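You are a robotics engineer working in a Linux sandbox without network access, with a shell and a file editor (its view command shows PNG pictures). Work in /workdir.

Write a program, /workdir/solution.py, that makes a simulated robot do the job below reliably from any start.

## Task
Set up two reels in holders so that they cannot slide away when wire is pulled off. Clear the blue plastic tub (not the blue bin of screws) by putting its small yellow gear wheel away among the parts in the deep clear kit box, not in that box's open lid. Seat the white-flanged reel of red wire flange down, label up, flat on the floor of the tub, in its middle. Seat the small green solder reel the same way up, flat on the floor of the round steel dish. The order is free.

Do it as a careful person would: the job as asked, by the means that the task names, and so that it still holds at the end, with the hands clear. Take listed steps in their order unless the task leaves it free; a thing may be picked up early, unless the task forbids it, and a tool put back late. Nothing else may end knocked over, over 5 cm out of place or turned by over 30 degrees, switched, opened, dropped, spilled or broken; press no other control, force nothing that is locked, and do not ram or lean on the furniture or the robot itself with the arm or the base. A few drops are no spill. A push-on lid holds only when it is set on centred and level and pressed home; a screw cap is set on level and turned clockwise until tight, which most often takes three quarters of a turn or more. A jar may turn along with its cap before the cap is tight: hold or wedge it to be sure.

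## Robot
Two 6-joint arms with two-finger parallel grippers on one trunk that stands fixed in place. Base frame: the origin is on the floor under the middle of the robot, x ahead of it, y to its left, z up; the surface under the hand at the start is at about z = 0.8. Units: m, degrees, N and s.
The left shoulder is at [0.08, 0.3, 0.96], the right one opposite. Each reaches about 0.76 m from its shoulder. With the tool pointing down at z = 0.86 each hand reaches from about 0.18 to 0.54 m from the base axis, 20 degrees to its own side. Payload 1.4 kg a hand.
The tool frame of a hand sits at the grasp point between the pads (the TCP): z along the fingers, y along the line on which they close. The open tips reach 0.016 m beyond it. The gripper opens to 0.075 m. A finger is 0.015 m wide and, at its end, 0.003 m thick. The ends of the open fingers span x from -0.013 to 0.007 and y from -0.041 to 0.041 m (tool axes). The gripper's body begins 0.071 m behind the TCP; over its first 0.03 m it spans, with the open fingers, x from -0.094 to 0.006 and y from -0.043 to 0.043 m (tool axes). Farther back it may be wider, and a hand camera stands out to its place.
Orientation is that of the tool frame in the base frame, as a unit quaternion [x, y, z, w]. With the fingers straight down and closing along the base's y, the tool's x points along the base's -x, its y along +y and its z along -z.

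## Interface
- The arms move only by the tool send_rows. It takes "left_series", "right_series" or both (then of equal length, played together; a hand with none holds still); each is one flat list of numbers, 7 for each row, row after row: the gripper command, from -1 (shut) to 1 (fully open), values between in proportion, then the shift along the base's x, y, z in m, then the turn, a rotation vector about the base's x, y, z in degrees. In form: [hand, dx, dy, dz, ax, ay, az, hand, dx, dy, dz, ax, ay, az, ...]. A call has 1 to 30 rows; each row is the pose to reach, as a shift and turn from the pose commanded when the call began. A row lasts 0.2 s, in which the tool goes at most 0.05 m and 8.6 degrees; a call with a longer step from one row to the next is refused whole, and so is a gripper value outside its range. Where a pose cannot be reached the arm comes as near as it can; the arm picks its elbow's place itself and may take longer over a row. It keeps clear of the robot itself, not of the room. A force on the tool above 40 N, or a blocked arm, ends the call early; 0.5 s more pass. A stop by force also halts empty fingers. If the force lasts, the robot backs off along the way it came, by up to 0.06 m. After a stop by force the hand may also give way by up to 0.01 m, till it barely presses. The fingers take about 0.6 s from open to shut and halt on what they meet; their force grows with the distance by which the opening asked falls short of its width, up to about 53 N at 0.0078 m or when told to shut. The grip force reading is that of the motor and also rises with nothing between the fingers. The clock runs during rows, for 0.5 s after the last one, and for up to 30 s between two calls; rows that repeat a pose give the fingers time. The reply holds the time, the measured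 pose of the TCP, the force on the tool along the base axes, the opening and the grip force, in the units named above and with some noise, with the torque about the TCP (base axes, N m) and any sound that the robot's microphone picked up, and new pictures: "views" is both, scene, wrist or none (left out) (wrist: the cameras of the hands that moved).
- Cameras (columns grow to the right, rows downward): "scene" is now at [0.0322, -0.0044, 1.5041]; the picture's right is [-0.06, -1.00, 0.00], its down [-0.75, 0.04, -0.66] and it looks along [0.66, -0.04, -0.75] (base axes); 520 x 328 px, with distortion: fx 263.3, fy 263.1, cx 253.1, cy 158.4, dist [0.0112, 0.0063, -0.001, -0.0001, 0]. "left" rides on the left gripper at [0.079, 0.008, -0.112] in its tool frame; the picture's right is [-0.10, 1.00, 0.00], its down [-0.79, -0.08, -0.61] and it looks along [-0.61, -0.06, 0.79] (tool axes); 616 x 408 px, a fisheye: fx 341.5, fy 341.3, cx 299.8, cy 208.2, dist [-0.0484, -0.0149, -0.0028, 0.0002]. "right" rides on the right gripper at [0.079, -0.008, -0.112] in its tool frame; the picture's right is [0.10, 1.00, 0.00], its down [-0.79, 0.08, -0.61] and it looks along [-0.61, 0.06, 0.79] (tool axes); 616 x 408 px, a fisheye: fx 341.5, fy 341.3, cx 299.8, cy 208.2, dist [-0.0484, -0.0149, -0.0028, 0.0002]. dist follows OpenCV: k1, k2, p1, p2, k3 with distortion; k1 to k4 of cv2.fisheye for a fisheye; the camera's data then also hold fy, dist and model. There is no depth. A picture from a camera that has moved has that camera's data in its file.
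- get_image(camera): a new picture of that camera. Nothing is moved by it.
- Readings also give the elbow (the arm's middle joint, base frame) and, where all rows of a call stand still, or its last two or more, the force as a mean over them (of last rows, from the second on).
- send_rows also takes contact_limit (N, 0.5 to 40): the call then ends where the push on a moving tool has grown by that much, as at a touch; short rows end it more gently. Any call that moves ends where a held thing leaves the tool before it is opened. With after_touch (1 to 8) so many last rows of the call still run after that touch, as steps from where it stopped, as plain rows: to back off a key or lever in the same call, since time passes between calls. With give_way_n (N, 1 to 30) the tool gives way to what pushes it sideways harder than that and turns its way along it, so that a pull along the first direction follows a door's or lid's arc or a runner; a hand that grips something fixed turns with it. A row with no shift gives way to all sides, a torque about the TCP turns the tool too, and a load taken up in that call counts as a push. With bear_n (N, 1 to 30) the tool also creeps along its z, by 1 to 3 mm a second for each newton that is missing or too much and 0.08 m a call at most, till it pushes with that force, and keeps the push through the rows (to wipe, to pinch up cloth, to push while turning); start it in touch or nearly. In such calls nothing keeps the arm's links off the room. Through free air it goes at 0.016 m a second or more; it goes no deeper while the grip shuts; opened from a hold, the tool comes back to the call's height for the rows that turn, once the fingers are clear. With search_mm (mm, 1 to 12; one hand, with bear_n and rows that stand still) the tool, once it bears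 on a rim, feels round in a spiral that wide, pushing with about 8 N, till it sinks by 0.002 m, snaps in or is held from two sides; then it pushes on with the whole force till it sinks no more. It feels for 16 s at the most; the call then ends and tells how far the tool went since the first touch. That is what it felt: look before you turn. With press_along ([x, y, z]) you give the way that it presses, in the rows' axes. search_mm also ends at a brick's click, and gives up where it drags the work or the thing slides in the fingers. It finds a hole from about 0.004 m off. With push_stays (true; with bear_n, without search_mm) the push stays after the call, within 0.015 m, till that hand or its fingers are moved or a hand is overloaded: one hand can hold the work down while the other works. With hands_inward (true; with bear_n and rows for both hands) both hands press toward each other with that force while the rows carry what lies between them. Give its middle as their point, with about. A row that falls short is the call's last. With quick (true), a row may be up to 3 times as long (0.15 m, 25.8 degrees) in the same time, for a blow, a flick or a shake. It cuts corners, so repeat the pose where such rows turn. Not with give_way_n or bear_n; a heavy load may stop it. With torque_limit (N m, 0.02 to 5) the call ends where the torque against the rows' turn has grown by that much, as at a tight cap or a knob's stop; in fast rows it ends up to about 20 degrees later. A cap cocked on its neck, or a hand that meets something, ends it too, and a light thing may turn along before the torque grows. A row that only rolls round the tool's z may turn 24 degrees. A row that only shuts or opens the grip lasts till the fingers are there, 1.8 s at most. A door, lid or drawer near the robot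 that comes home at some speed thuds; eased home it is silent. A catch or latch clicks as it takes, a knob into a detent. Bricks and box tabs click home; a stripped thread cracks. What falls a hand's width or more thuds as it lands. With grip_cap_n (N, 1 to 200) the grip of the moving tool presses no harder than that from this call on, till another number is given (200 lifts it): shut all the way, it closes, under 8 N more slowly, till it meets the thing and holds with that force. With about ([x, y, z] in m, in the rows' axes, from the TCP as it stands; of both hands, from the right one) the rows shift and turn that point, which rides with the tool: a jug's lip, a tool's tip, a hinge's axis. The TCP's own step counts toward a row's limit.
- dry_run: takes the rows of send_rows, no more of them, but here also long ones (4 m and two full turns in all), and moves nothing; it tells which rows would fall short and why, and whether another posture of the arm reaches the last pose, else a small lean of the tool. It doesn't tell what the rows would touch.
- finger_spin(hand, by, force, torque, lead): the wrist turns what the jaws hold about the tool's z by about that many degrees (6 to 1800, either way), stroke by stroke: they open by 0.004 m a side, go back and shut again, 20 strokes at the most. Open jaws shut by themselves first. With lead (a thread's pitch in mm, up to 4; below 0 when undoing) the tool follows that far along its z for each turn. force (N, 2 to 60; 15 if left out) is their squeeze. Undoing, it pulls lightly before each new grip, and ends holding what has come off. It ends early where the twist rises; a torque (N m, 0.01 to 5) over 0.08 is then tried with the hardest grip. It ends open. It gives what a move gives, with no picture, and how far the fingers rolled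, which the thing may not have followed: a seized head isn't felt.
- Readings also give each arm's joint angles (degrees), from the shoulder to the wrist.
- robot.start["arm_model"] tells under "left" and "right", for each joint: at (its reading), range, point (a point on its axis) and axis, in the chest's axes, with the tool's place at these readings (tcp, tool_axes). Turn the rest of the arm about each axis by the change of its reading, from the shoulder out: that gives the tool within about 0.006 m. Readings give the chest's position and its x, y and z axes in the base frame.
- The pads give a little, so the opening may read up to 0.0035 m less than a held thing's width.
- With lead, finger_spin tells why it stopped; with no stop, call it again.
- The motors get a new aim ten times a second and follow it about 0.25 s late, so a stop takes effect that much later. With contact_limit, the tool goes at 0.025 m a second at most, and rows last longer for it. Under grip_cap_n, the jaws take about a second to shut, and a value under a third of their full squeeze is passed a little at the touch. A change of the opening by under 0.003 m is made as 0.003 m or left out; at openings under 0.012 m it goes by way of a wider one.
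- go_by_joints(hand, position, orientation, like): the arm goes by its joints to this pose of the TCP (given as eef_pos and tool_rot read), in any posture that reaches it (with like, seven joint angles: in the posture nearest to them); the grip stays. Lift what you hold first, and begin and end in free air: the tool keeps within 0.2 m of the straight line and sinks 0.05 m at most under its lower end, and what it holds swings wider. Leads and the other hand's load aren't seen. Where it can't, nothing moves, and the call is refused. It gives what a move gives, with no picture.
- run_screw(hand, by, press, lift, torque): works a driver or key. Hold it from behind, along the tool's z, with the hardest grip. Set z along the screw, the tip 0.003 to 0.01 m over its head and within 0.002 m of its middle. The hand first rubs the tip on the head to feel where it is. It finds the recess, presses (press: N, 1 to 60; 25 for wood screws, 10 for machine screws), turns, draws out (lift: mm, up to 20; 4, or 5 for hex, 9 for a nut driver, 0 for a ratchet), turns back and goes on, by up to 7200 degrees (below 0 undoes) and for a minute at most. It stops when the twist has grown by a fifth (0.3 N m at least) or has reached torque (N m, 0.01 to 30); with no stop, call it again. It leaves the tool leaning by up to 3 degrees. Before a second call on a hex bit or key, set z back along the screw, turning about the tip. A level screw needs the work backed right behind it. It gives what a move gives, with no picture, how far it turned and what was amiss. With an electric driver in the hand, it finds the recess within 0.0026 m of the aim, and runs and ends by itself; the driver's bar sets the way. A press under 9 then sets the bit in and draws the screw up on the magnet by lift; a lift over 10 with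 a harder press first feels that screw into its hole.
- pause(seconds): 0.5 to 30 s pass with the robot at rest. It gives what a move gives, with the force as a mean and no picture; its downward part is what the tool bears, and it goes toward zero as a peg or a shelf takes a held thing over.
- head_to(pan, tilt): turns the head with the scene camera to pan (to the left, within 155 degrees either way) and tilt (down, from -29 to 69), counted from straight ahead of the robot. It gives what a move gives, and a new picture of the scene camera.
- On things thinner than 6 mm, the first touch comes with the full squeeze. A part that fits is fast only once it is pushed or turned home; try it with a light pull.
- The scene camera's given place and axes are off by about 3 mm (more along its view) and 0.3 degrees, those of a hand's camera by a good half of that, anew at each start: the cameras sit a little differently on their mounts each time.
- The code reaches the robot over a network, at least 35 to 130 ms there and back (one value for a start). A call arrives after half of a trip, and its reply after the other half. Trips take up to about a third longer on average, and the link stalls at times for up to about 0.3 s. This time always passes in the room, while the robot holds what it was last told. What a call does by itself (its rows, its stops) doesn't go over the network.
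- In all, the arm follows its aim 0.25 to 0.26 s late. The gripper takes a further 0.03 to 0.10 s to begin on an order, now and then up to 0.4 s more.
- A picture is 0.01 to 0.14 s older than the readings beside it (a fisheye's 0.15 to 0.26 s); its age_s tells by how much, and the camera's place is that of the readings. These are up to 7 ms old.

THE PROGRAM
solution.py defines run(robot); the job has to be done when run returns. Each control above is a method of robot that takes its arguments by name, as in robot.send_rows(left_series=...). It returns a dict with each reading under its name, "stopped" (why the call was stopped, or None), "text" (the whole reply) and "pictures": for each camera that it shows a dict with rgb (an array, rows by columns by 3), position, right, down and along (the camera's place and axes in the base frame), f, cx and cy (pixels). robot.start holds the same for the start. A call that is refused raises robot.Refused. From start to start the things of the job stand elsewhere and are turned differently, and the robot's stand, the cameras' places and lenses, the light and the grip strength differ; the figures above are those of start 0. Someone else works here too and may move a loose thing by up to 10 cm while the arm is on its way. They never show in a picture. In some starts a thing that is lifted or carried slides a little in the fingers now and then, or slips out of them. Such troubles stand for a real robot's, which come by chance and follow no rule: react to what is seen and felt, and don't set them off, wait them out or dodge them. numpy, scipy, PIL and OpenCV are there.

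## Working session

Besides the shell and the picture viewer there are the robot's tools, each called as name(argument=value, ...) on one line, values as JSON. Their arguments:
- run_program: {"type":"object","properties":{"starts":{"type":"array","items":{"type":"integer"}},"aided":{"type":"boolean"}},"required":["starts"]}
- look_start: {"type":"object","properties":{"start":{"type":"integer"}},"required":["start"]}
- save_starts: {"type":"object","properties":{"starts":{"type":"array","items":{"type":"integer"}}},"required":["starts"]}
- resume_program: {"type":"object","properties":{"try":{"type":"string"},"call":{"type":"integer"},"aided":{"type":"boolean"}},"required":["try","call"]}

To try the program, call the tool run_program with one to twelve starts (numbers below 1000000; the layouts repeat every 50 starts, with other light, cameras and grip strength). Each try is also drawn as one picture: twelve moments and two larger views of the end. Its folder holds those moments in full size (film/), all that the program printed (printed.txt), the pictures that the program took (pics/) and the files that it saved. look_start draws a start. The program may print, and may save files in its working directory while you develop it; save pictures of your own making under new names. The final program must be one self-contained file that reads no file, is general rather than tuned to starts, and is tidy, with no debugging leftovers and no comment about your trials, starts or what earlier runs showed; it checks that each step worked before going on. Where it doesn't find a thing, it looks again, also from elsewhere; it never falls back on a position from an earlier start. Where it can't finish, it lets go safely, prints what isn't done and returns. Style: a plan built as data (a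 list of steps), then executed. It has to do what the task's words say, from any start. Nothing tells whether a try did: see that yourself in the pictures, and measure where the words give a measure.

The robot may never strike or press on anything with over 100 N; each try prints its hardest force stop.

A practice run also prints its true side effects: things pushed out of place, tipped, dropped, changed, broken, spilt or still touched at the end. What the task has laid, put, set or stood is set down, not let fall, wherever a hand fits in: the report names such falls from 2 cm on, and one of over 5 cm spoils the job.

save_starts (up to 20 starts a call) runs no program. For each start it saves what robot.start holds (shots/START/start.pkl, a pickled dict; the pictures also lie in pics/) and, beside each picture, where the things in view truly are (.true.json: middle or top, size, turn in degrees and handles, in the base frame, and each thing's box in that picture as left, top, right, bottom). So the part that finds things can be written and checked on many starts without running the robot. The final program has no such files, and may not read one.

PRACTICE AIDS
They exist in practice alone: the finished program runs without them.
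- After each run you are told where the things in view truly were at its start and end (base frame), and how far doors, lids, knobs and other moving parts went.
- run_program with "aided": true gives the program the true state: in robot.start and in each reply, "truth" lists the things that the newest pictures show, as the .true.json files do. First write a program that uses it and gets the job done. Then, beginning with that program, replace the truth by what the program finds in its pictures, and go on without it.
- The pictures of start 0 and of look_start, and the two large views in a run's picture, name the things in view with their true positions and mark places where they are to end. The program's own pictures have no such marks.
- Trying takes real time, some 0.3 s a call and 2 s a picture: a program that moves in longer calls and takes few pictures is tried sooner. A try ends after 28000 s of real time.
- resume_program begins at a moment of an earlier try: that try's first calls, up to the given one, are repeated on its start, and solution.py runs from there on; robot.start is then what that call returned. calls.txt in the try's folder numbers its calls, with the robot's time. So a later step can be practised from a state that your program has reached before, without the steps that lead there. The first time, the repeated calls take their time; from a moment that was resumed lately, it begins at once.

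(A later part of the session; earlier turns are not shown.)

```bash
cd /workdir && cat sol/2_vision.py
```

```text
# -------------------------------------------------------------------- vision

# How much of a colour a pixel has (for edges), and whether it is of that colour (for areas).
TONES = {
    "red": lambda r, g, b: r - (g + b) / 2,
    "pink": lambda r, g, b: r - (g + b) / 2,
    "orange": lambda r, g, b: r - b,
    "green": lambda r, g, b: 2.5 * (g - (r + b) / 2),
    "blue": lambda r, g, b: b - r,
    "sky": lambda r, g, b: (g + b) / 2 - r,
    "navy": lambda r, g, b: b - (r + g) / 2,
    "yellow": lambda r, g, b: (r + g) / 2 - b,
    "dark": lambda r, g, b: -(r + g + b) / 6,
    "hole": lambda r, g, b: -(r + g + b) / 6,
}
COLOURS = {
    "red": lambda r, g, b, v: ramp((r - np.maximum(g, b) - abs(g - b)) / v, 0.15, 0.45),
    "orange": lambda r, g, b, v: ramp(np.minimum(r - g, 1.5 * (g - b)) / v, 0.08, 0.25),
    "green": lambda r, g, b, v: ramp((g - np.maximum(r, b)) / v, 0.03, 0.12),
    "blue": lambda r, g, b, v: ramp(np.minimum(b - r, 3 * (g - r)) / v, 0.1, 0.25) * ramp((b - g) / v, 0.55, 0.4),
    "sky": lambda r, g, b, v: ramp(np.minimum(g - r, 2 * (b - g)), 0.1, 0.2),
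    "navy": lambda r, g, b, v: ramp((b - np.maximum(r, g)) / v, 0.15, 0.4),
    "yellow": lambda r, g, b, v: ramp((np.minimum(r, g) - b - abs(r - g)) / v, 0.08, 0.25),
    "dark": lambda r, g, b, v: ramp(v, 0.6, 0.4),
}


class View:
    """A picture, balanced so that the table is white, and the camera that took it."""

    def __init__(self, picture):
        u, _, vt = np.linalg.svd(np.array([picture["right"], picture["down"], picture["along"]], float).T)
        self.axes = u @ vt
        self.eye = np.asarray(picture["position"], float)
        self.focal = picture["f"]
        self.lens = np.array([[picture["f"], 0, picture["cx"]],
                              [0, picture.get("fy", picture["f"]), picture["cy"]], [0, 0, 1.0]])
        self.dist = np.asarray(picture.get("dist", np.zeros(5)), float)
        self.fisheye = picture.get("model") == "fisheye"
        rgb = cv2.GaussianBlur(picture["rgb"].astype(np.float32), (0, 0), 0.9 if self.fisheye else 0.5)
        some = rgb[::4, ::4].reshape(-1, 3)
        light = some.mean(axis=1)
        low, high = np.percentile(light, [60, 92])
        self.rgb = rgb / np.median(some[(light >= low) & (light <= high)], axis=0)
        self.grey = self.rgb.mean(axis=2)
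        self.open = np.zeros(self.grey.shape, np.float32)
        self.open[2:-2, 2:-2] = 1
        if self.fisheye:
            rows, columns = np.indices(self.grey.shape)
            self.open[np.hypot(columns - picture["cx"], rows - picture["cy"]) > 0.92 * self.focal] = 0
        self.layers = {}

    def project(self, points):
        x, y, z = ((np.reshape(points, (-1, 3)) - self.eye) @ self.axes).T
        k = self.dist
        if self.fisheye:
            r = np.hypot(x, y) + 1e-12
            angle = np.minimum(np.arctan2(r, z), 1.45)
            scale = angle * np.polyval([k[3], k[2], k[1], k[0], 1], angle ** 2) / r
            x, y = x * scale, y * scale
        else:
            x, y = x / np.maximum(z, 0.01), y / np.maximum(z, 0.01)
            r2 = np.minimum(x * x + y * y, 3.0)
            scale = np.polyval([k[4], k[1], k[0], 1], r2)
            x, y = (x * scale + 2 * k[2] * x * y + k[3] * (r2 + 2 * x * x),
                    y * scale + 2 * k[3] * x * y + k[2] * (r2 + 2 * y * y))
        return np.c_[x, y] * np.diag(self.lens)[:2] + self.lens[:2, 2]

    def rays(self, pixels):
        undistort = cv2.fisheye.undistortPoints if self.fisheye else cv2.undistortPoints
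        flat = undistort(np.reshape(pixels, (-1, 1, 2)).astype(float), self.lens, self.dist)[:, 0]
        return unit(np.c_[flat, np.ones(len(flat))]) @ self.axes.T

    def on_level(self, ray, z):
        """Where a ray meets the level z."""
        return self.eye + ray * (z - self.eye[2]) / min(ray[2], -0.05)

    def tone(self, colour):
        if colour not in TONES:
            return np.zeros_like(self.grey)
        if ("tone", colour) not in self.layers:
            self.layers["tone", colour] = TONES[colour](*cv2.split(self.rgb))
        return self.layers["tone", colour]

    def share(self, colour):
        if colour not in self.layers:
            self.layers[colour] = COLOURS[colour](*cv2.split(self.rgb), self.grey + 0.08).astype(np.float32)
        return self.layers[colour]

    def hide(self, parts, margin=4):
        """Leave out of all fits what these convex parts cover."""
        for points in parts:
            points = np.vstack([points, (points + np.roll(points, 1, axis=0)) / 2])
            outline = cv2.convexHull(np.clip(self.project(points), -2000, 2000).astype(np.int32))
            cv2.fillConvexPoly(self.open, outline, 0)
            cv2.polylines(self.open, [outline], True, 0, max(1, 2 * margin))

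    def without(self, parts, margin=1):
        """The same view with some parts hidden."""
        view = copy(self)
        view.open = self.open.copy()
        view.hide(parts, margin if self.fisheye else 0)
        return view

    def into(self, tub):
        """The same view with the tub's near walls hidden."""
        corners = np.multiply(tub.kind.size, [[0.5, 0.5, 1], [-0.5, 0.5, 1], [-0.5, -0.5, 1], [0.5, -0.5, 1]])
        rims = [np.array(ends) for ends in zip(corners, np.roll(corners, 1, axis=0))]
        return self.without([tub.world(np.vstack([rim, rim * [0.92, 0.93, 1], rim * [1, 1, 0]])) for rim in rims
                             if (tub.local(self.eye) - rim.mean(axis=0))[:2] @ rim.mean(axis=0)[:2] > 0])


def sample(layer, pixels):
    """Values of a picture layer at an array of pixel places."""
    pixels = np.asarray(pixels, np.float32)
    grid = pixels if pixels.ndim == 3 else pixels[None]
    return cv2.remap(layer, grid, None, cv2.INTER_LINEAR).reshape(pixels.shape[:-1])


class Outline:
    """How a thing would look from a camera: the outlines of its parts, the farthest first."""

    def __init__(self, view, thing):
        self.view = view
        self.axes = swing(UP, unit(thing.middle - view.eye))
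        self.parts = []
        placed = [(colour, thing.world(points)) for colour, points in thing.kind.parts]
        for colour, points in sorted(placed, key=lambda p: -np.linalg.norm(p[1].mean(axis=0) - view.eye)):
            flat = self.flatten(points)
            order = cv2.convexHull((flat * 1000).astype(np.float32), returnPoints=False)[:, 0]
            self.parts.append((colour, points[order], flat[order]))

    def flatten(self, points):
        seen = (points - self.view.eye) @ self.axes
        return seen[:, :2] / np.maximum(seen[:, 2:], 0.005)

    def raise_(self, flat):
        return self.view.eye + np.c_[flat, np.ones(len(flat))] @ self.axes.T

    def owner(self, flat):
        """Number of the part that shows at each place, or -1."""
        owner = np.full(len(flat), -1)
        for number, (_, _, corners) in enumerate(self.parts):
            side = np.roll(corners, -1, axis=0) - corners
            outward = np.c_[side[:, 1], -side[:, 0]]
            owner[(flat @ outward.T <= (corners * outward).sum(axis=1)).all(axis=1)] = number
        return owner

    def colour_of(self, owner):
        return np.array([part[0] for part in self.parts] + ["table"])[owner]

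    def patch(self, colour, count=18):
        """Rays on and around the parts of a colour: points, pixels, the colour due at each."""
        corners = np.vstack([part[2] for part in self.parts if part[0] == colour][-1 if colour == "hole" else 0:])
        low, high = corners.min(axis=0), corners.max(axis=0)
        margin = 0.15 * (high - low) + 1.5 / self.view.focal
        flat = np.stack(np.meshgrid(*np.linspace(low - margin, high + margin, count).T), axis=-1).reshape(-1, 2)
        points = self.raise_(flat)
        return points, self.view.project(points), self.colour_of(self.owner(flat))

    def borders(self):
        """Points on the borders that show, their outward normals in the picture, the colours on both sides."""
        pixel = 1 / self.view.focal
        for number, (colour, points, flat) in enumerate(self.parts):
            side = np.roll(flat, -1, axis=0) - flat
            run = np.r_[0, np.cumsum(np.linalg.norm(side, axis=1) + 1e-9)]
            count = int(np.clip(run[-1] / pixel / 2, 12, 110))
            along = (np.arange(count) + 0.5) * run[-1] / count
            k = np.searchsorted(run, along) - 1
            share = ((along - run[k]) / (run[k + 1] - run[k]))[:, None]
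            places = points[k] + share * (np.roll(points, -1, axis=0)[k] - points[k])
            here, outward = self.flatten(places), unit(np.c_[side[k, 1], -side[k, 0]])
            beyond = self.owner(here + outward * pixel)
            shows = (self.owner(here - outward * pixel * 0.3) == number) & (beyond < number)
            ahead = self.view.project(self.raise_(here + unit(side[k]) * pixel)) - self.view.project(places)
            normals = unit(np.c_[ahead[:, 1], -ahead[:, 0]])
            others = self.colour_of(beyond)
            for other in sorted(set(others[shows])):
                chosen = shows & (others == other)
                yield places[chosen], normals[chosen], colour, other


def likeness(view, thing):
    """How well the picture shows the thing's colours where they are due, from 0 to 1."""
    outline, scores = Outline(view, thing), []
    for colour in thing.kind.marks:
        _, pixels, due = outline.patch(colour)
        free = sample(view.open, pixels) > 0.99
        on, off = free & (due == colour), free & (due != colour) & (due != "inside")
        if on.sum() < max(3, 0.25 * (due == colour).sum()) or not off.any():
            if not scores and not thing.kind.period:
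                return 0.0
        elif colour == "hole":
            grey = sample(view.grey, pixels)
            scores.append(ramp(grey[on].mean() / (grey[off].mean() + 0.01), 1.0, 0.55))
        else:
            has = sample(view.share(colour), pixels)
            scores.append(max(0.0, has[on].mean() - has[off].mean()))
    scores = sorted(scores or [0.0])[-3:]
    return float((np.mean(scores) + 2 * scores[0]) / 3)


def find_edges(view, thing, reach):
    """Match border points of a thing to edges within reach (pixels): points, normals, edges, weights."""
    steps = np.arange(-reach - 1, reach + 1.01, 0.5)
    found = []
    for points, normals, inner, outer in Outline(view, thing).borders():
        coloured = inner in TONES or outer in TONES
        if (inner == outer and coloured) or (not coloured and reach > 2):
            continue
        pixels = view.project(points)
        lines = pixels[:, None] + steps[:, None] * normals[:, None]
        if inner == "hole":
            outer = "table"
        values = sample(view.tone(inner), lines) - sample(view.tone(outer), lines) if coloured \
            else sample(view.grey, lines)
        fall = (values[:, :-2] - values[:, 2:]) * (sample(view.open, lines)[:, 1:-1] > 0.99)
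        fall = fall if coloured else abs(fall) / 2
        best = (fall * (1 - 0.4 * (steps[1:-1] / reach) ** 2))[:, 1:-1].argmax(axis=1) + 1
        before, peak, after = (fall[np.arange(len(best)), best + k] for k in (-1, 0, 1))
        offset = np.clip(0.5 * (before - after) / np.minimum(before - 2 * peak + after, -1e-6), -1, 1)
        weight = ramp(peak, 0.008, 0.04) * (peak >= np.maximum(before, after) - 0.002) * (before != 0) * (after != 0)
        keep = sample(view.open, pixels) > 0.99
        edges = pixels + (steps[best + 1] + 0.5 * offset)[:, None] * normals
        found.append((points[keep], normals[keep], edges[keep], weight[keep]))
    return [np.concatenate(column) for column in zip(*found)] if found else [np.zeros(0)] * 4


def edge_support(view, thing):
    """The share of a thing's borders that lie on edges of the picture."""
    points, normals, edges, weights = find_edges(view, thing, 2)
    if not len(weights):
        return 0.0
    return float(np.mean(weights * np.exp(-0.5 * ((view.project(points) - edges) * normals).sum(axis=1) ** 2)))


def fit(view, start, reaches, lean=0.0, rise=0.0, slide=0.05, spin=20.0):
    """Move a thing till its borders lie on the picture's edges.

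    lean and spin (degrees), rise and slide (m) tell how far it may be from where it starts.
    """
    doubt = np.maximum([slide, slide, rise, lean, lean, spin if start.kind.period else 0], 1e-6)
    pivot, change, thing = start.top, np.zeros(6), start

    def moved(by):
        rotation = turn(by[3:] * doubt[3:])
        return replace(start, foot=pivot + rotation @ (start.foot - pivot) + by[:3] * doubt[:3],
                       axes=rotation @ start.axes)

    for reach in reaches:
        points, normals, edges, weights = find_edges(view, thing, reach)
        if weights.sum() < 5:
            break
        local = thing.local(points)

        def misses(by):
            return ((view.project(moved(by).world(local)) - edges) * normals).sum(axis=1)

        slopes = np.array([(misses(change + 0.001 * e) - misses(change)) / 0.001 for e in np.eye(6)]).T
        for spread in (reach / 2, reach / 3, reach / 4):
            miss = misses(change)
            trust = weights / (1 + (miss / max(spread, 0.5)) ** 2) / max(1.5, reach) ** 2
            change = change - np.linalg.solve(slopes.T @ (slopes * trust[:, None]) + np.eye(6),
                                              slopes.T @ (trust * miss) + change)
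        thing = moved(change)
    return replace(thing, score=likeness(view, thing), support=edge_support(view, thing))


def blobs(view, colour, least):
    """Mean rays and solid angles of the patches of a colour."""
    mask = ((view.share(colour) > 0.5) & (view.open > 0)).astype(np.uint8)
    mask = cv2.morphologyEx(mask, cv2.MORPH_CLOSE, np.ones((3, 3), np.uint8))
    _, _, stats, centres = cv2.connectedComponentsWithStats(mask)
    return [(view.rays(centre)[0], area) for centre, area in zip(centres[1:], stats[1:, cv2.CC_STAT_AREA])
            if area >= least]


def on_bench(place):
    return 0.15 < place[0] < 0.95 and abs(place[1]) < 0.7


def put_on_blob(view, thing, ray, area):
    """Shift a thing sideways till its first mark lies on a blob; None if the sizes don't agree."""
    colour = thing.kind.marks[0]
    z = np.mean([thing.world(points)[:, 2].mean() for name, points in thing.kind.parts if name == colour])
    goal = view.on_level(ray, z)
    if not on_bench(goal):
        return None
    behind = 0.03 * unit(at_height(ray, 0))     # the mark lies on the side that faces the camera
    thing = replace(thing, foot=thing.foot + at_height(goal - thing.middle, 0) + behind)
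    for least_open in (0, 0.5, 0.5):
        points, pixels, due = Outline(view, thing).patch(colour)
        on = ((due == colour) | (due == "inside")) & (sample(view.open, pixels) >= least_open)
        if not on.any():
            return None
        thing = replace(thing, foot=thing.foot + goal - view.on_level(unit(points[on].mean(axis=0) - view.eye), z))
    due_area = on.mean() * cv2.contourArea(cv2.convexHull(pixels.astype(np.float32)))
    return thing if 0.2 < area / (due_area + 1) < 2.5 else None


def ring_votes(view, x, y, z, radius):
    """How well the picture, seen from above, shows a grey ring at the level z around each place of a grid."""
    pixels = view.project(np.stack([x, y, np.full(x.shape, z)], axis=-1)).reshape(*x.shape, 2)
    grey = cv2.GaussianBlur(sample(view.grey, pixels), (0, 0), 0.8)
    usable = sample(view.open * (1 - view.share("navy")), pixels)
    slope = cv2.Sobel(grey, -1, 1, 0) + 1j * cv2.Sobel(grey, -1, 0, 1)
    ways = cv2.erode(usable, np.ones((5, 5))) * slope ** 2 / (abs(slope) ** 2 + 0.15 ** 2)
    near = np.arange(-40, 41) * (x[0, 1] - x[0, 0])
    place = near[None] + 1j * near[:, None] + 1e-9
    ring = np.exp(-0.5 * ((abs(place) - radius) / 0.002) ** 2)
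    ring = ring / ring.sum() * (place / abs(place)) ** 2
    return sum(cv2.filter2D(part(ways).astype(np.float32), -1, part(ring), borderType=cv2.BORDER_CONSTANT)
               for part in (np.real, np.imag))


def find_dish(view, around, span):
    """The dish where the picture best shows its rings, or None; from afar only its rim can be told."""
    offsets = np.arange(-span - 0.065, span + 0.065, 0.002)
    x, y = np.meshgrid(around[0] + offsets, around[1] + offsets)
    rings, levels = (DISH_RINGS, TABLE + np.linspace(-0.01, 0.01, 7)) if view.fisheye else (DISH_RINGS[:1], [TABLE])
    votes = np.array([np.min([ring_votes(view, x, y, level + height, radius - 0.001) for radius, height in rings], axis=0)
                      for level in levels])
    k, row, column = np.unravel_index(votes.argmax(), votes.shape)
    if votes.max() < (0.2 if view.fisheye else 0.58):
        return None
    return Thing(DISH, np.array([x[row, column], y[row, column], levels[k]]), score=float(votes.max()))


def guesses_of(view, kind, z, around, span):
    """Rough places for an upright thing with its foot at the level z, within a span around a place."""
    guesses = []
    for ray, area in blobs(view, kind.marks[0], 60 if view.fisheye else 8):
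        turned = [put_on_blob(view, Thing(kind, UP * z, turn(UP * yaw)), ray, area)
                  for yaw in np.arange(0, kind.period or 1, 15)]
        turned = [replace(thing, score=likeness(view, thing)) for thing in turned
                  if thing and apart(thing.foot, around) < span]
        guesses += sorted(turned, key=lambda thing: -thing.score)[:1]
    return sorted(guesses, key=lambda thing: -thing.score)[:4]


def slid_onto(view, thing):
    """A thing shifted across the picture to where its first mark meets it best."""
    colour = thing.kind.marks[0]
    _, pixels, due = Outline(view, thing).patch(colour)
    on, centre = due == colour, view.project(thing.middle)
    if not on.any():
        return thing
    shifts = np.stack(grid(*[np.linspace(-0.5, 0.5, 13)] * 2), axis=-1) * np.ptp(pixels, axis=0).max()
    has = sample(view.share(colour), pixels + shifts[:, None])
    contrast = has[:, on].mean(axis=1) - has[:, ~on].mean(axis=1)
    middle = view.on_level(view.rays(centre + shifts[contrast.argmax()])[0], thing.middle[2])
    return replace(thing, foot=thing.foot + middle - thing.middle, score=float(contrast.max()))


def fallen_guesses(view, kind, z, around, span):
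    """Rough poses for a reel that leans or lies on its side at the level z, within a span around a place."""
    ups = [turn(UP * heading) @ turn([0, lean, 0]) @ UP for lean, headings in ((22, 8), (45, 12), (68, 16), (90, 24))
           for heading in np.arange(0, 180 if lean == 90 else 360, 360 / headings)]
    guesses = []
    for ray, _ in sorted(blobs(view, kind.marks[0], 100), key=lambda blob: -blob[1])[:4]:
        if apart(view.on_level(ray, z + kind.size[2] / 2), around) < span:
            posed = [Thing(kind, view.on_level(ray, z + resting_height(kind, up)) - up * kind.size[2] / 2, swing(UP, up))
                     for up in ups]
            posed = [slid_onto(view, thing) for thing in posed]
            guesses += sorted(posed, key=lambda thing: -thing.score)[:8]
    return guesses


def label_shows(view, reel):
    """Whether there is print on a reel's top flange."""
    inner, outer = 0.009, reel.kind.size[0] / 2 - 0.004
    rings = np.array([reel.world(cylinder(radius, reel.kind.size[2], count=120)) for radius in np.linspace(inner, outer, 20)])
    grey = np.log(sample(view.grey, view.project(rings).reshape(20, -1, 2)) + 0.05)
    return float(np.percentile(abs(grey - median_filter(grey, (1, 51), mode="wrap")), 95))


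def refine(view, start):
    """Fit a thing to a view: upright to the head camera's, in any attitude to a hand camera's."""
    return fit(view, start, (16, 12, 8, 4, 2, 2), lean=4, rise=0.006) if view.fisheye else fit(view, start, (4, 3, 2))


def best_of(things):
    """The best of the matches that are good enough, or None."""
    return max((thing for thing in things if thing.score >= thing.kind.sure),
               key=lambda thing: thing.score * (thing.support + 0.05), default=None)


def hidden(view, thing):
    """Whether most of a thing's top is out of sight."""
    rim = thing.world(cylinder(thing.kind.size[0] / 2, thing.kind.size[2]))
    return sample(view.open, view.project(rim)).mean() < 0.6


def shiftings(view, thing, by):
    """A thing shifted to all sides in the picture."""
    return [replace(thing, foot=thing.foot + view.axes @ [x, y, 0]) for x in (-by, 0, by) for y in (-by, 0, by) if x or y]


def leanings(thing, angle):
    """A thing leant about its top to all sides."""
    rotations = [turn(angle * np.array([np.cos(a), np.sin(a), 0])) for a in np.arange(6) * np.pi / 3]
    return [replace(thing, foot=thing.top + r @ (thing.foot - thing.top), axes=r @ thing.axes) for r in rotations]


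def litter(view, places):
    """How surely something other than the bare table shows at places."""
    vivid = (view.rgb.max(axis=2) - view.rgb.min(axis=2)) / (view.grey + 0.08)
    other = np.maximum(ramp(vivid, 0.15, 0.3), ramp(view.grey, 0.6, 0.45)) * view.open
    return sample(other.astype(np.float32), view.project(places).reshape(*places.shape[:2], 2))
```

```bash
cd /workdir && cat sol/3_arm.py
```

```text
# ---------------------------------------------------------------------- arms

OPEN = 0.075        # widest opening of a gripper
TIPS = np.array([0.0, 0.0, 0.017])
HUB = (0, 0, 0.01)
LOW_THINGS = 0.032  # height allowed for whatever else lies on the bench
STICTION = 0.032    # most that a command may run ahead of the tool before the joints give
BEARING = {"bear_n": 2, "press_along": [0, 0, -1]}


class Stuck(Exception):
    """A step can't go on the way it was begun."""


class Moved(Stuck):
    """A thing is no longer where the hand was going."""


def tool_axes(heading, tilt, roll=0.0):
    """Tool axes with the fingers tilted from straight down toward a heading; takes arrays too."""
    angles = np.stack(np.broadcast_arrays(heading, 180 - np.asarray(tilt, float), roll), axis=-1)
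    return Rotation.from_euler("ZYZ", angles, degrees=True).as_matrix()


def hand_points(gap):
    """Points on the fingers, body and camera of a hand, in the tool's axes."""
    sections = ((0.016, -0.005, 0.003), (0.008, -0.012, 0.005), (0, -0.018, 0.008), (-0.01, -0.028, 0.012),
                (-0.022, -0.04, 0.018), (-0.036, -0.055, 0.025), (-0.055, -0.075, 0.033))
    fingers = [(x, side * (gap / 2 + y), z) for z, back, thick in sections for x in (back, back / 2, 0.006)
               for y in (0, thick) for side in (-1, 1)]
    body = [(x, y, z) for x in (-0.094, -0.044, 0.006) for y in (-0.055, 0, 0.055) for z in (-0.07, -0.1, -0.16)]
    camera = [(x, y, z) for x in (0.03, 0.05, 0.072, 0.099) for y in (-0.022, 0, 0.022) for z in (-0.107, -0.135)]
    return np.array(fingers + body + camera)


class Terrain:
    """A map of how high the known things stand, and of where unknown ones lie."""
    STEP, CORNER, SHAPE = 0.002, np.array([0.0, -0.7]), (700, 500)

    def __init__(self, things, clutter=None):
        self.heights, self.grown = np.full(self.SHAPE, TABLE, np.float32), {}
        self.clutter = np.zeros(self.SHAPE, np.float32) if clutter is None else clutter
        for thing in things:
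            own = np.zeros_like(self.heights)
            for points in thing.kind.solids:
                points = thing.world(points)
                outline = cv2.convexHull(np.int32((points[:, :2] - self.CORNER) / self.STEP * 16))
                cv2.fillConvexPoly(own, outline, float(points[:, 2].max()), shift=4)
            self.heights = np.maximum(self.heights, own)

    @classmethod
    def clutter_in(cls, view):
        rows, columns = np.indices(cls.SHAPE) * cls.STEP
        places = np.stack([columns + cls.CORNER[0], rows + cls.CORNER[1], np.full(cls.SHAPE, TABLE + 0.012)], axis=-1)
        return cv2.blur(cv2.dilate(litter(view, places), np.ones((5, 5))), (7, 7))

    def cells(self, points):
        cells = np.rint((points[..., :2] - self.CORNER) / self.STEP).astype(int)
        return np.clip(cells[..., 1], 0, self.SHAPE[0] - 1), np.clip(cells[..., 0], 0, self.SHAPE[1] - 1)

    def room(self, points, margin):
        """How high points are above all that stands within a margin around them."""
        if margin not in self.grown:
            size = 2 * round(margin / self.STEP) + 1
            self.grown[margin] = cv2.dilate(self.heights, cv2.getStructuringElement(cv2.MORPH_ELLIPSE, (size, size)))
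        return points[..., 2] - self.grown[margin][self.cells(points)]

    def risk(self, points):
        """How likely points are to be inside an unknown thing."""
        return self.clutter[self.cells(points)] * ramp(points[..., 2] - TABLE, LOW_THINGS + 0.005, 0.015)


class Arm:
    """What an arm can reach, from the robot's own model of it."""

    def __init__(self, model, chest):
        base, shoulder, _, elbow, wrist, hinge, roller = np.array(model["point"]) + chest
        tcp, axes = np.array(model["tcp"]) + chest, np.array(model["tool_axes"]).T
        self.base = at_height(base, shoulder[2])
        self.ahead = apart(base, shoulder)
        self.upper, self.fore = np.linalg.norm(elbow - shoulder), np.linalg.norm(wrist - elbow)
        self.most_nod = model["range"][4][1] - model["at"][4] + np.degrees(np.arccos(unit(wrist - elbow) @ axes[:, 2]))
        self.hinge = np.array([(roller - tcp) @ axes[:, 0], 0, (hinge - tcp) @ axes[:, 2]])
        self.drop = np.linalg.norm(tcp + axes @ self.hinge - wrist)

    def heading(self, place):
        return float(np.degrees(np.arctan2(place[1] - self.base[1], place[0] - self.base[0])))

    def posture(self, place, axes):
        """For tool poses: the length that the arm has to spare, and its wrist's nod, side bend and roll in degrees."""
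        def dip(way):
            return np.arctan2(-way[..., 2], (way * out).sum(axis=-1))

        hinge = place + axes @ self.hinge - self.base
        out = unit(hinge * [1, 1, 0])
        side, along = np.cross(UP, out), axes[..., 2]
        bend = (along * side).sum(axis=-1)
        wrist = hinge - self.drop * unit(along - bend[..., None] * side) - self.ahead * out
        span = np.linalg.norm(wrist, axis=-1)
        fold = np.arccos(np.clip((self.fore ** 2 + span ** 2 - self.upper ** 2) / (2 * self.fore * span), -1, 1))
        roll = np.arctan2((axes[..., 0] * side).sum(axis=-1), (axes[..., 1] * side).sum(axis=-1))
        return self.upper + self.fore - span, *np.degrees([dip(along) - dip(wrist) - fold, np.arcsin(bend), roll])

    def strain(self, place, axes):
        """A cost for tool poses: under 1 where they are easy, over 10 where they are out of reach."""
        spare, nod, bend, roll = self.posture(place, axes)
        return (ramp(spare, 0.04, 0.012) + 3 * ramp(spare, 0.018, 0.008) + np.maximum(0, 0.008 - spare) * 3000
                + (bend / 40) ** 2 + 0.5 * (roll / 90) ** 2 + np.maximum(0, abs(roll) - 100)
                + np.maximum(0, abs(bend) - 65) + 2 * np.maximum(0, nod - self.most_nod + 8))


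class Hand:
    """One arm with its gripper and camera. Poses are the readings, corrected by what the camera has seen."""

    def __init__(self, robot, side):
        self.robot, self.side, self.reading = robot, side, robot.start
        self.arm = Arm(robot.start["arm_model"][side], np.array(robot.start["chest position"]))
        self.skew = np.eye(3)   # true tool axes in those that are read
        self.offsets = []       # where the camera has seen the fingers, from where they are due
        self.opening = OPEN
        self.load = None        # the held thing, in the tool's axes
        self.parked = False
        view = View(robot.start["pictures"][side])
        self.calibrate(view)
        self.camera = self.mount(view)

    @property
    def place(self):
        return np.array(self.reading[self.side + "_eef_pos"])

    @property
    def read_axes(self):
        return Rotation.from_quat(self.reading[self.side + "_tool_rot"]).as_matrix()

    @property
    def axes(self):
        return self.read_axes @ self.skew

    @property
    def gap(self):
        return self.reading[self.side + "_finger_gap"]

    @property
    def eye(self):
        return self.place + self.axes @ self.camera[0]

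    @property
    def held(self):
        return replace(self.load, foot=self.place + self.axes @ self.load.foot, axes=self.axes @ self.load.axes)

    def hold(self, thing):
        self.load = replace(thing, foot=(thing.foot - self.place) @ self.axes, axes=self.axes.T @ thing.axes)

    def send(self, poses, **options):
        """Play rows of (shift, turn). True if they ran to their end."""
        grip = float(np.clip(2 * self.opening / OPEN - 1, -1, 1))
        rows = [float(value) for shift, rotation in poses for value in (grip, *shift, *rotation)]
        self.reading = self.robot.send_rows(**{self.side + "_series": rows}, **options)
        self.parked = False
        if self.load and self.gap < 0.6 * self.load.kind.size[0]:
            name, self.load = self.load.kind.name, None
            raise Stuck(f"the {name} slipped out of the fingers")
        return not self.reading["stopped"]

    def rest(self, rows=1, **options):
        self.send([(np.zeros(3), np.zeros(3))] * rows, **options)

    def set_opening(self, opening):
        self.opening = opening
        self.rest(3)

    def move(self, *places, axes, pace):
        """Go smoothly through the places, turning to the axes on the way to the first. True if nothing stopped it."""
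        points = np.array([self.place, *places]) - self.place
        rotation = turn_between(self.axes, axes)
        counts = np.ceil(np.linalg.norm(np.diff(points, axis=0), axis=1) / pace).astype(int) + 1
        counts[0] = max(counts[0], np.ceil(np.linalg.norm(rotation) / 5))
        poses = [(points[leg] + (points[leg + 1] - points[leg]) * share, rotation * min(leg + share, 1))
                 for leg, count in enumerate(counts) for share in np.sin(np.arange(1, count + 1) / count * np.pi / 2) ** 2]
        while poses:
            (shift, turned), now, poses = poses[:30][-1], poses[:30], poses[30:]
            if not self.send(now):
                return False
            poses = [(s - shift, turn_between(turn(turned), turn(t))) for s, t in poses]
        return True

    def creep(self, place, axes, bearing=False):
        """Keep to a straight line by short steps, each making up for the last. False where the tool is held back.

        The joints stick for a while when they turn back, so a stall counts as a touch only once the tool was under way.
        """
        start, way, length = self.place, unit(place - self.place), np.linalg.norm(place - self.place)
        upward = way[2] > 0.7
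        stride, owed, allowed = 0.006, 0.0, STICTION * (2 if upward else 1)
        while (gone := (self.place - start) @ way) < length - 0.0015:
            step = min(stride, length - gone + 0.004 * upward)
            shift = (way * step + 0.6 * (start + way * gone - self.place)) * [1, 1, not bearing]
            rotation = 0.7 * turn_between(self.axes, axes)
            self.send([(shift, rotation / max(1, np.linalg.norm(rotation) / 4))], **(BEARING if bearing else {}))
            made = (self.place - start) @ way - gone
            stride, owed = (0.01, 0.0) if made > 0.7 * step else (0.006, owed + step - made)
            allowed = allowed if owed or upward else 0.014
            if owed > allowed:
                self.send([(-0.008 * way, np.zeros(3))])
                return False
        return True

    def strain(self, place, axes):
        return self.arm.strain(place, axes @ self.skew.T)

    def within_reach(self, place, axes):
        """The place, drawn back toward the robot as far as is needed to reach it."""
        for _ in range(4):
            short = max(0.0, 0.01 - self.arm.posture(place, axes @ self.skew.T)[0])
            place = place - short * unit((place - self.arm.base) * [1, 1, 0])
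        return place

    def settle(self, place, axes, within):
        """Line up with a pose nearby, then sink to it, till it is met within so much ahead, aside and up."""
        place, aside, owed = self.within_reach(place, axes), unit(axes[:, 1] * [1, 1, 0]), np.zeros(3)
        for _ in range(7):
            miss = abs(np.array([np.cross(aside, UP), aside, UP]) @ (place - self.place))
            askew = np.linalg.norm(turn_between(self.axes, axes))
            if (miss < within).all() and askew < 1.2:
                return
            if self.place[2] > place[2] + within[2] and apart(place, self.place) < 0.005 and askew < 4:
                arrived = self.creep(place, axes)
            else:
                goal = at_height(place, max(place[2], self.place[2]))
                arrived = self.move(goal, axes=axes, pace=0.012)
                owed += goal - self.place
            if not arrived or np.linalg.norm(owed) > 1.5 * STICTION:
                self.move(self.place - owed / 2, axes=axes, pace=0.012)
                raise Stuck(f"the {self.side} hand met something")

    def touch_down(self, most):
        """Sink by that much at most, till the hand or its load rests lightly on something."""
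        self.rest(int(np.clip(4 + most / 0.0015, 4, 30)), **BEARING)

    def rise(self, z):
        """Go straight up to a height, or a little above it."""
        if z > self.place[2]:
            self.creep(self.within_reach(at_height(self.place, z), self.axes), self.axes)

    def travel(self, place, axes, terrain):
        """Go to a pose over the top of all that stands between."""
        place, start = self.within_reach(place, axes), self.place
        points = hand_points(self.gap)
        if self.load:
            points = np.vstack([points, self.load.world(self.load.kind.solids[0])])
        rotation, shares = turn_between(self.axes, axes), np.linspace(0, 1, 30)
        swept = np.array([start + (place - start) * s + points @ (turn(rotation * s) @ self.axes).T for s in shares])
        room = np.minimum(terrain.room(swept, 0.016), swept[..., 2] - TABLE - LOW_THINGS).min(axis=1)
        needed = start[2] + (place[2] - start[2]) * shares + (0.011 if self.load else 0.025) - room
        for lift in np.arange(0, 0.2, 0.003):
            first, last = (max(z, min(start[2], place[2]) + lift) for z in (start[2], place[2]))
            if (first + (last - first) * shares >= needed).all():
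                break
        if (start[2] - needed).min() < 0.02:
            self.rise(max(first, start[2] + 0.003))
        over = self.within_reach(at_height(place, last), axes)
        arrived = self.move(over, place, axes=axes, pace=0.022 if self.load else 0.03)
        if not arrived or np.linalg.norm(place - self.place) > STICTION:
            raise Stuck(f"the {self.side} hand met something on its way")

    def park(self, terrain):
        """Take the hand aside, where it is clear of the work and out of the head camera's way."""
        if not self.parked:
            outward = np.sign(self.arm.base[1])
            self.travel(self.arm.base + [0.2, 0.12 * outward, 0.06], tool_axes(20 * outward, 10), terrain)
            self.parked = True

    def hull(self):
        """Points around the hand and its wrist."""
        return self.place + np.vstack([hand_points(self.gap), block(0.1, 0.1, -0.26, at=(-0.044, 0))]) @ self.axes.T

    def calibrate(self, view):
        """Note where the camera sees the empty fingers."""
        tips = fit(view, Thing(finger_tips(self.gap), self.place, self.read_axes), (8, 5, 3, 2, 2), rise=0.002, slide=0.003)
        if tips.score > 0.4:
            self.offsets.append((tips.foot - self.place) @ self.read_axes)

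    def mount(self, view):
        """The camera's place and axes in the tool's."""
        offset = np.median(self.offsets, axis=0) if self.offsets else 0
        return (view.eye - self.place) @ self.read_axes - offset, self.read_axes.T @ view.axes

    def look(self):
        """A view from the hand's camera, with the hand itself left out."""
        self.rest(1)
        view = View(self.robot.get_image(camera=self.side)["pictures"][self.side])
        if not self.load and self.gap > 0.03 and len(self.offsets) < 9:
            self.calibrate(view)
        self.camera = self.mount(view)
        self.align(view).hide([self.place + points @ self.axes.T for points in hand_parts(self.gap)])
        return view

    def align(self, view):
        """Put the newest view where the hand's camera is now thought to be."""
        view.eye, view.axes = self.eye, self.axes @ self.camera[1]
        return view

    def level_by(self, thing):
        """Correct the tool's axes by a thing that stands upright; gives the thing as corrected."""
        righting = swing(thing.up, UP)
        skew = self.read_axes.T @ righting @ self.axes
        if np.linalg.norm(turn_between(np.eye(3), skew)) > 9:
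            return thing
        self.skew = skew
        return replace(thing, foot=self.place + righting @ (thing.foot - self.place), axes=righting @ thing.axes)
```

```bash
cd /workdir && sed -n 1,330p sol/4_job.py
```

```text
# --------------------------------------------------------------------- steps

@dataclass(frozen=True)
class Step:
    """Take a thing and set it down in a holder."""
    what: str
    kind: Kind
    holder: Kind
    spot: tuple         # where its foot is to be, in the holder's axes
    leeway: float       # how far from there it may end
    over: float         # how high above the spot it clears the holder
    pinch: float        # the height at which the fingers take it
    depth: float        # where that lies along the tool's z
    opening: float      # of the fingers around it
    flat: bool = True   # whether it has to go down level
    lying: bool = False     # whether it is to lie on its side instead of standing

    def grasp(self, thing, axes):
        """Where the TCP is to be to take the thing with these tool axes; the tips stay above its foot."""
        place = thing.world([0, 0, self.pinch]) - axes @ [-0.002, 0, self.depth]
        tips = place + axes @ [0.0055, 0, 0.016]
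        return place + thing.up * np.maximum(0, -thing.local(tips)[..., 2:])

    def release(self, holder, load, axes):
        """Where the TCP is to be when the held thing rests on the spot."""
        return holder.world(self.spot) + UP * resting_height(self.kind, axes @ load.up)[..., None] - axes @ load.middle

    def levelled(self, axes, load):
        """Tool axes near the given ones in which the held thing is level."""
        up = axes @ load.up
        return swing(up, unit(up * [1, 1, 0]) if self.lying else UP) @ axes if self.flat else axes

    def holds(self, thing, holder, doubt=0.0):
        """Whether a thing, as seen, is where this step is to bring it."""
        off = holder.local(thing.foot) - self.spot
        if not self.flat:
            return holder.covers(thing.foot, doubt - 0.012) and off[2] < 0.025
        return np.hypot(*off[:2]) < self.leeway + doubt and abs(off[2]) < 0.009 and thing.lean < 6


def pose_cost(hand, terrain, places, axes, gap, rise):
    """How awkward tool poses are, together with those that much above them."""
    points = places[:, None] + hand_points(gap) @ axes.transpose(0, 2, 1)
    touching = np.maximum(0, -terrain.room(points, 0.002).min(axis=1) - 0.001)
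    close = sum(ramp(terrain.room(points, margin), 0.008, -0.004).sum(axis=1) for margin in (0.006, 0.012, 0.02))
    return (hand.strain(places, axes) + hand.strain(places + UP * rise, axes)
            + 1000 * touching + 0.05 * close + 0.3 * terrain.risk(points).sum(axis=1))


def best_release(hand, step, holder, load, terrain):
    """The cost and the tool axes of the best way to set a held thing down."""
    heading = hand.arm.heading(holder.world(step.spot))
    if step.flat:
        start = step.levelled(tool_axes(heading, 20), load)
        axes = turn(np.arange(-180, 180, 5)[:, None] * UP) @ start
        cost = np.zeros(len(axes))
    else:
        axes = tool_axes(*grid(heading + np.arange(-60, 61, 10), np.arange(20, 71, 5), np.arange(-90, 91, 15)))
        cost = 6 * (1 - (axes @ load.up)[:, 2])
    cost = cost + pose_cost(hand, terrain, step.release(holder, load, axes), axes, step.opening, 0.7 * step.over)
    return cost.min(), axes[cost.argmin()]


def best_grasp(hand, step, thing, holder, terrain):
    """The cost and the tool axes of the best way to take a thing, with setting it down in mind."""
    options = []
    for tilt in range(-60 if step.holder is BARE else 10, 61, 5):
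        axes = swing(UP, thing.up) @ tool_axes(hand.arm.heading(thing.foot) + np.arange(-180, 180, 5), tilt)
        places = step.grasp(thing, axes)
        cost = (pose_cost(hand, terrain, places, axes, step.opening, 0.04) + ((abs(tilt) - 15) / 20) ** 2
                + (axes[:, 2, 1] / 0.25) ** 2)
        best = cost.argmin()
        load = replace(thing, foot=(thing.foot - places[best]) @ axes[best], axes=axes[best].T @ thing.axes)
        later = best_release(hand, step, holder, load, terrain)[0] if step.flat else 0
        options.append((cost[best] + later, axes[best]))
    return min(options, key=lambda option: option[0])


def best_drag(hand, thing, terrain):
    """The cost and the tool axes of the best way to put the shut fingertips on top of a thing."""
    heading, tilt = grid(hand.arm.heading(thing.foot) + np.arange(-90, 91, 10), np.arange(10, 46, 5))
    axes = tool_axes(heading, tilt)
    cost = pose_cost(hand, terrain, thing.world(HUB) - axes @ TIPS, axes, 0, 0.03) + ((tilt - 10) / 20) ** 2
    return cost.min(), axes[cost.argmin()]


def best_peek(hand, place, terrain):
    """The cost, the TCP and the tool axes of the best way to look down on a place."""
    axes = tool_axes(*grid(hand.arm.heading(place) + np.arange(-60, 61, 15), np.arange(0, 61, 10), np.arange(-90, 91, 30)))
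    eye, sight = hand.camera[0], hand.camera[1] @ unit([0, -0.25, 1])
    places = at_height(place, TABLE) - axes @ (eye + 0.26 * sight)
    cost = pose_cost(hand, terrain, places, axes, OPEN, 0) + 15 * (1 + (axes @ sight)[:, 2])
    return cost.min(), places[cost.argmin()], axes[cost.argmin()]


class Bench:
    """What has been seen on the bench."""

    def __init__(self):
        self.things, self.clutter = {}, None

    def __getitem__(self, kind):
        return self.things[kind]

    def terrain(self, without=None):
        return Terrain([thing for kind, thing in self.things.items() if kind is not without], self.clutter)

    def holder_at(self, place, margin=0.0):
        """The holder that stands at a place, if any."""
        return next((self[kind] for kind in FLOORS if kind in self.things and self[kind].covers(place, margin)), None)

    def is_free(self, step):
        """Whether no other thing is seen in a step's holder."""
        return not any(kind in LOOSE and kind is not step.kind and self[step.holder].covers(thing.foot)
                       for kind, thing in self.things.items() if step.holder in self.things)

    def locate(self, view, kind, around, span, last=None):
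        """The best match for a thing within a span around a place, or None."""
        def matches(view, z, around, span, start):
            starts = guesses_of(view, kind, z, around, span) + ([start] if start else [])
            return [refine(view, start) for start in starts]

        if kind is DISH:
            return find_dish(view, around, span)
        if kind is BOX and view.fisheye and last:
            box = refine(view, last)
            return box if box.score > 0.62 else best_of([box] + [refine(view, b) for b in shiftings(view, last, 0.012)])
        if kind in FIXTURES:
            return best_of(matches(view, last.foot[2] if last else TABLE, around, span, last))
        solid = Terrain([self[fixed] for fixed in (SUPPLY, BOX) if fixed in self.things])
        found = [thing for thing in matches(view, TABLE, around, span, last) if solid.room(thing.foot, 0) > -0.025]
        for holder in (self[fixed] for fixed in FLOORS if fixed in self.things):
            if holder.covers(around, span) and (holder.kind is not BOX or kind is GEAR):
                inner = view.into(holder) if holder.kind is TUB else view
                inside = matches(inner, holder.foot[2] + FLOORS[holder.kind], holder.foot, max(holder.kind.size) / 2,
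                                 last if last and holder.covers(last.foot) else None)
                inside = best_of([thing for thing in inside if holder.covers(thing.foot)])
                if inside:
                    found = [inside] + [thing for thing in found if not holder.covers(thing.foot, 0.01)]
        return best_of([thing for thing in found if apart(thing.foot, around) < span])

    def scan(self, view, before):
        """Take from a view of the head camera the things that aren't known yet."""
        for kind in FIXTURES + LOOSE:
            if kind not in self.things:
                last = before.get(kind)
                thing = self.locate(view, kind, (0.3, 0.0, TABLE), 0.65 if kind in FIXTURES else 0.56, last)
                if thing:
                    self.things[kind] = thing
        if self.clutter is None:
            view.hide([thing.world(np.vstack([points, points * [1, 1, 0]]))
                       for thing in self.things.values() for points in thing.kind.solids], 2)
            self.clutter = Terrain.clutter_in(view)


class Job:
    """The robot at work."""
    HEAD_POSES = ((0, 54), (-25, 50), (25, 50), (0, 66))
    TOO_AWKWARD = 25
    TRIES = 3
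    OVERLOOK = 0.022    # how high above a holder's rim a camera has to be to see what is in it

    def __init__(self, robot):
        self.robot, self.bench = robot, Bench()
        self.hands = [Hand(robot, side) for side in ("left", "right")]
        self.last_seen = {}
        self.origin = None      # the tool's pose in which the held thing was taken

    # ---- looking

    def survey(self, needed):
        """Find the things with the head camera, from several head poses if those needed don't show."""
        self.clear_hands()
        self.last_seen.update(self.bench.things)
        self.bench = Bench()
        for pan, tilt in self.HEAD_POSES:
            view = View(self.robot.head_to(pan=pan, tilt=tilt)["pictures"]["scene"])
            view.hide([hand.hull() for hand in self.hands], 2)
            self.bench.scan(view, self.last_seen)
            if all(kind in self.bench.things for kind in needed):
                return

    def search(self, kind):
        """Look with the hands' cameras for a thing that the head doesn't see."""
        places = [self.last_seen[kind].foot] if kind in self.last_seen else []
        places += [self.bench[holder].foot for holder in FLOORS if holder in self.bench.things and kind in LOOSE]
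        places += [(x, y, TABLE) for y in (-0.22, 0.22) for x in (0.38, 0.58)]
        for place in places:
            terrain = self.bench.terrain()
            cost, tcp, axes, hand = min(((*best_peek(hand, place, terrain), hand) for hand in self.hands),
                                        key=lambda option: option[0])
            if cost < self.TOO_AWKWARD:
                self.clear_hands(but=hand)
                hand.opening = OPEN
                hand.travel(tcp, axes, terrain)
                view, holder = hand.look(), self.bench.holder_at(place)
                if holder:
                    self.see(hand, view, holder.kind)
                thing = self.bench.locate(hand.align(view), kind, place, 0.18)
                if thing:
                    self.bench.things[kind] = thing
                    return
        raise Stuck(f"the {kind.name} is nowhere to be seen")

    def find(self, step):
        for kind in (step.holder, step.kind):
            if kind not in self.bench.things:
                self.search(kind)

    def see(self, hand, view, kind, upright=False):
        """Find a thing again in a hand's view; one that is known to stand upright tells how the tool truly lies."""
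        last = self.bench[kind]
        thing = self.bench.locate(view, kind, last.foot, 0.14, last)
        if not thing:
            raise Stuck(f"the {kind.name} doesn't show in the {hand.side} hand's camera")
        self.bench.things[kind] = hand.level_by(thing) if upright or kind is TUB else thing
        return self.bench[kind]

    def see_loose(self, hand, kind):
        """Look at a thing that lies on the bench or in a holder."""
        view, last = hand.look(), self.bench[kind]
        holder = self.bench.holder_at(last.foot, kind.size[0] / 2)
        if holder:
            now = self.see(hand, view.without([last.world(kind.solids[0])]), holder.kind)
            view = hand.align(view)
            last = self.bench.things[kind] = replace(last, foot=last.foot + now.foot - holder.foot)
            if kind is GEAR and now.kind is TUB and hidden(view.into(now), last):
                return last
        thing = self.see(hand, view, kind, upright=not holder and kind is not GEAR)
        if holder and kind is not GEAR and thing.support < 0.45:
            thing = best_of([thing] + [refine(view, start) for start in leanings(thing, 15)])
        if thing.lean < (12 if kind is GEAR else 3):
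            thing = replace(thing, axes=np.eye(3))
        self.bench.things[kind] = thing
        return thing

    def see_held(self, hand, view):
        """Find how the held thing lies in the fingers."""
        held = fit(view, hand.held, (16, 12, 8, 4, 2, 2), lean=8, rise=0.006, slide=0.006)
        if held.score > 0.6 * held.kind.sure:
            hand.hold(held)
        self.last_seen[held.kind] = hand.held

    def see_holder(self, hand, kind):
        """Look at the held thing and at the holder under it."""
        view = hand.look()
        self.see_held(hand, view.into(self.bench[kind]) if kind is TUB else view)
        return self.see(hand, view.without([hand.held.world(hand.load.kind.solids[0])], 3), kind)

    # ---- moving things

    def clear_hands(self, but=None):
        for hand in self.hands:
            if hand is not but:
                hand.park(self.bench.terrain())

    def approach(self, step):
        """Bring the better hand over the thing, following it if it moves. Gives the hand and its axes."""
        hands = self.hands
        for _ in range(7):
            thing, terrain = self.bench[step.kind], self.bench.terrain(step.kind)
            tub = self.bench.holder_at(thing.foot)
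            cornered = step.kind is GEAR and tub and tub.kind is TUB and not tub.covers(thing.foot, -0.028)
            cost, axes, hand = min(((*(best_drag(hand, thing, terrain) if cornered else
                                       best_grasp(hand, step, thing, self.bench[step.holder], terrain)), hand)
                                    for hand in hands), key=lambda option: option[0])
            if cost > self.TOO_AWKWARD:
                raise Stuck(f"no hand can get at the {step.kind.name}")
            self.clear_hands(but=hand)
            hand.opening = 0 if cornered else step.opening
            hover = hand.within_reach(step.grasp(thing, axes) + UP * 0.06 - 0.008 * unit(axes[:, 2] * [1, 1, 0]), axes)
            arrived = len(hands) == 1 and apart(hover, hand.place) < 0.03
            if arrived and np.linalg.norm(turn_between(hand.axes, axes)) < 15:
                if not cornered:
                    return hand, axes
                self.drag(hand, step.kind, axes, tub.foot)
            else:
                hand.travel(hover, axes, self.bench.terrain())
            self.see_loose(hand, step.kind)
            hands = [hand]
        raise Stuck(f"the {step.kind.name} doesn't stay where it can be taken")

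    def drag(self, hand, kind, axes, goal):
        """Press the shut fingertips lightly on a thing and draw it to a place."""
        hand.set_opening(0)
        thing = self.bench[kind]
        way = at_height(goal - thing.foot, 0)
        touch = thing.world(HUB) + 0.003 * unit(way) - axes @ TIPS
        hand.settle(touch + UP * 0.03, axes, (0.002, 0.001, 0.006))
        hand.creep(touch + UP * 0.005, axes)
        hand.touch_down(0.009)
        hand.creep(hand.place + way, axes, bearing=True)
        self.bench.things[kind] = replace(thing, foot=thing.foot + way)
        hand.rise(touch[2] + 0.04)

    def straddle(self, hand, step, axes):
        """Line the open fingers up over the thing and lower them around it."""
        slack = (step.opening - step.kind.size[0]) / 2
        thing = self.bench[step.kind]

        def miss():
            nonlocal thing
            last, thing = thing, self.see_loose(hand, step.kind)
            if apart(last.foot, thing.foot) > 0.012:
                raise Moved(f"the {step.kind.name} has moved")
            return step.grasp(thing, axes) - hand.place

        for _ in range(5):
            hand.settle(step.grasp(thing, axes) + UP * 0.03, axes, (0.003, 0.25 * slack, 0.005))
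            if abs(at_height(miss(), 0) @ axes[:, 1]) < 0.35 * slack:
                break
        last_bit = 0.005 if step.kind is GEAR else 0.0
        for _ in range(4):
            free = hand.creep(step.grasp(thing, axes) + UP * last_bit, axes)
            off = miss()
            if abs(off @ axes[:, 1]) > slack + 0.001:
                raise Moved(f"the {step.kind.name} isn't between the fingers")
            if off[2] > -last_bit - 0.003 and apart(off, (0, 0)) < 0.004:
                if last_bit:
                    hand.touch_down(0.003 - off[2])
                return
            if not free:
                break
        raise Stuck(f"the fingers don't go down around the {step.kind.name}")

    def pick(self, hand, step):
        """Shut the fingers on the thing, lift it a little and see how it is held."""
        hand.set_opening(0)
```

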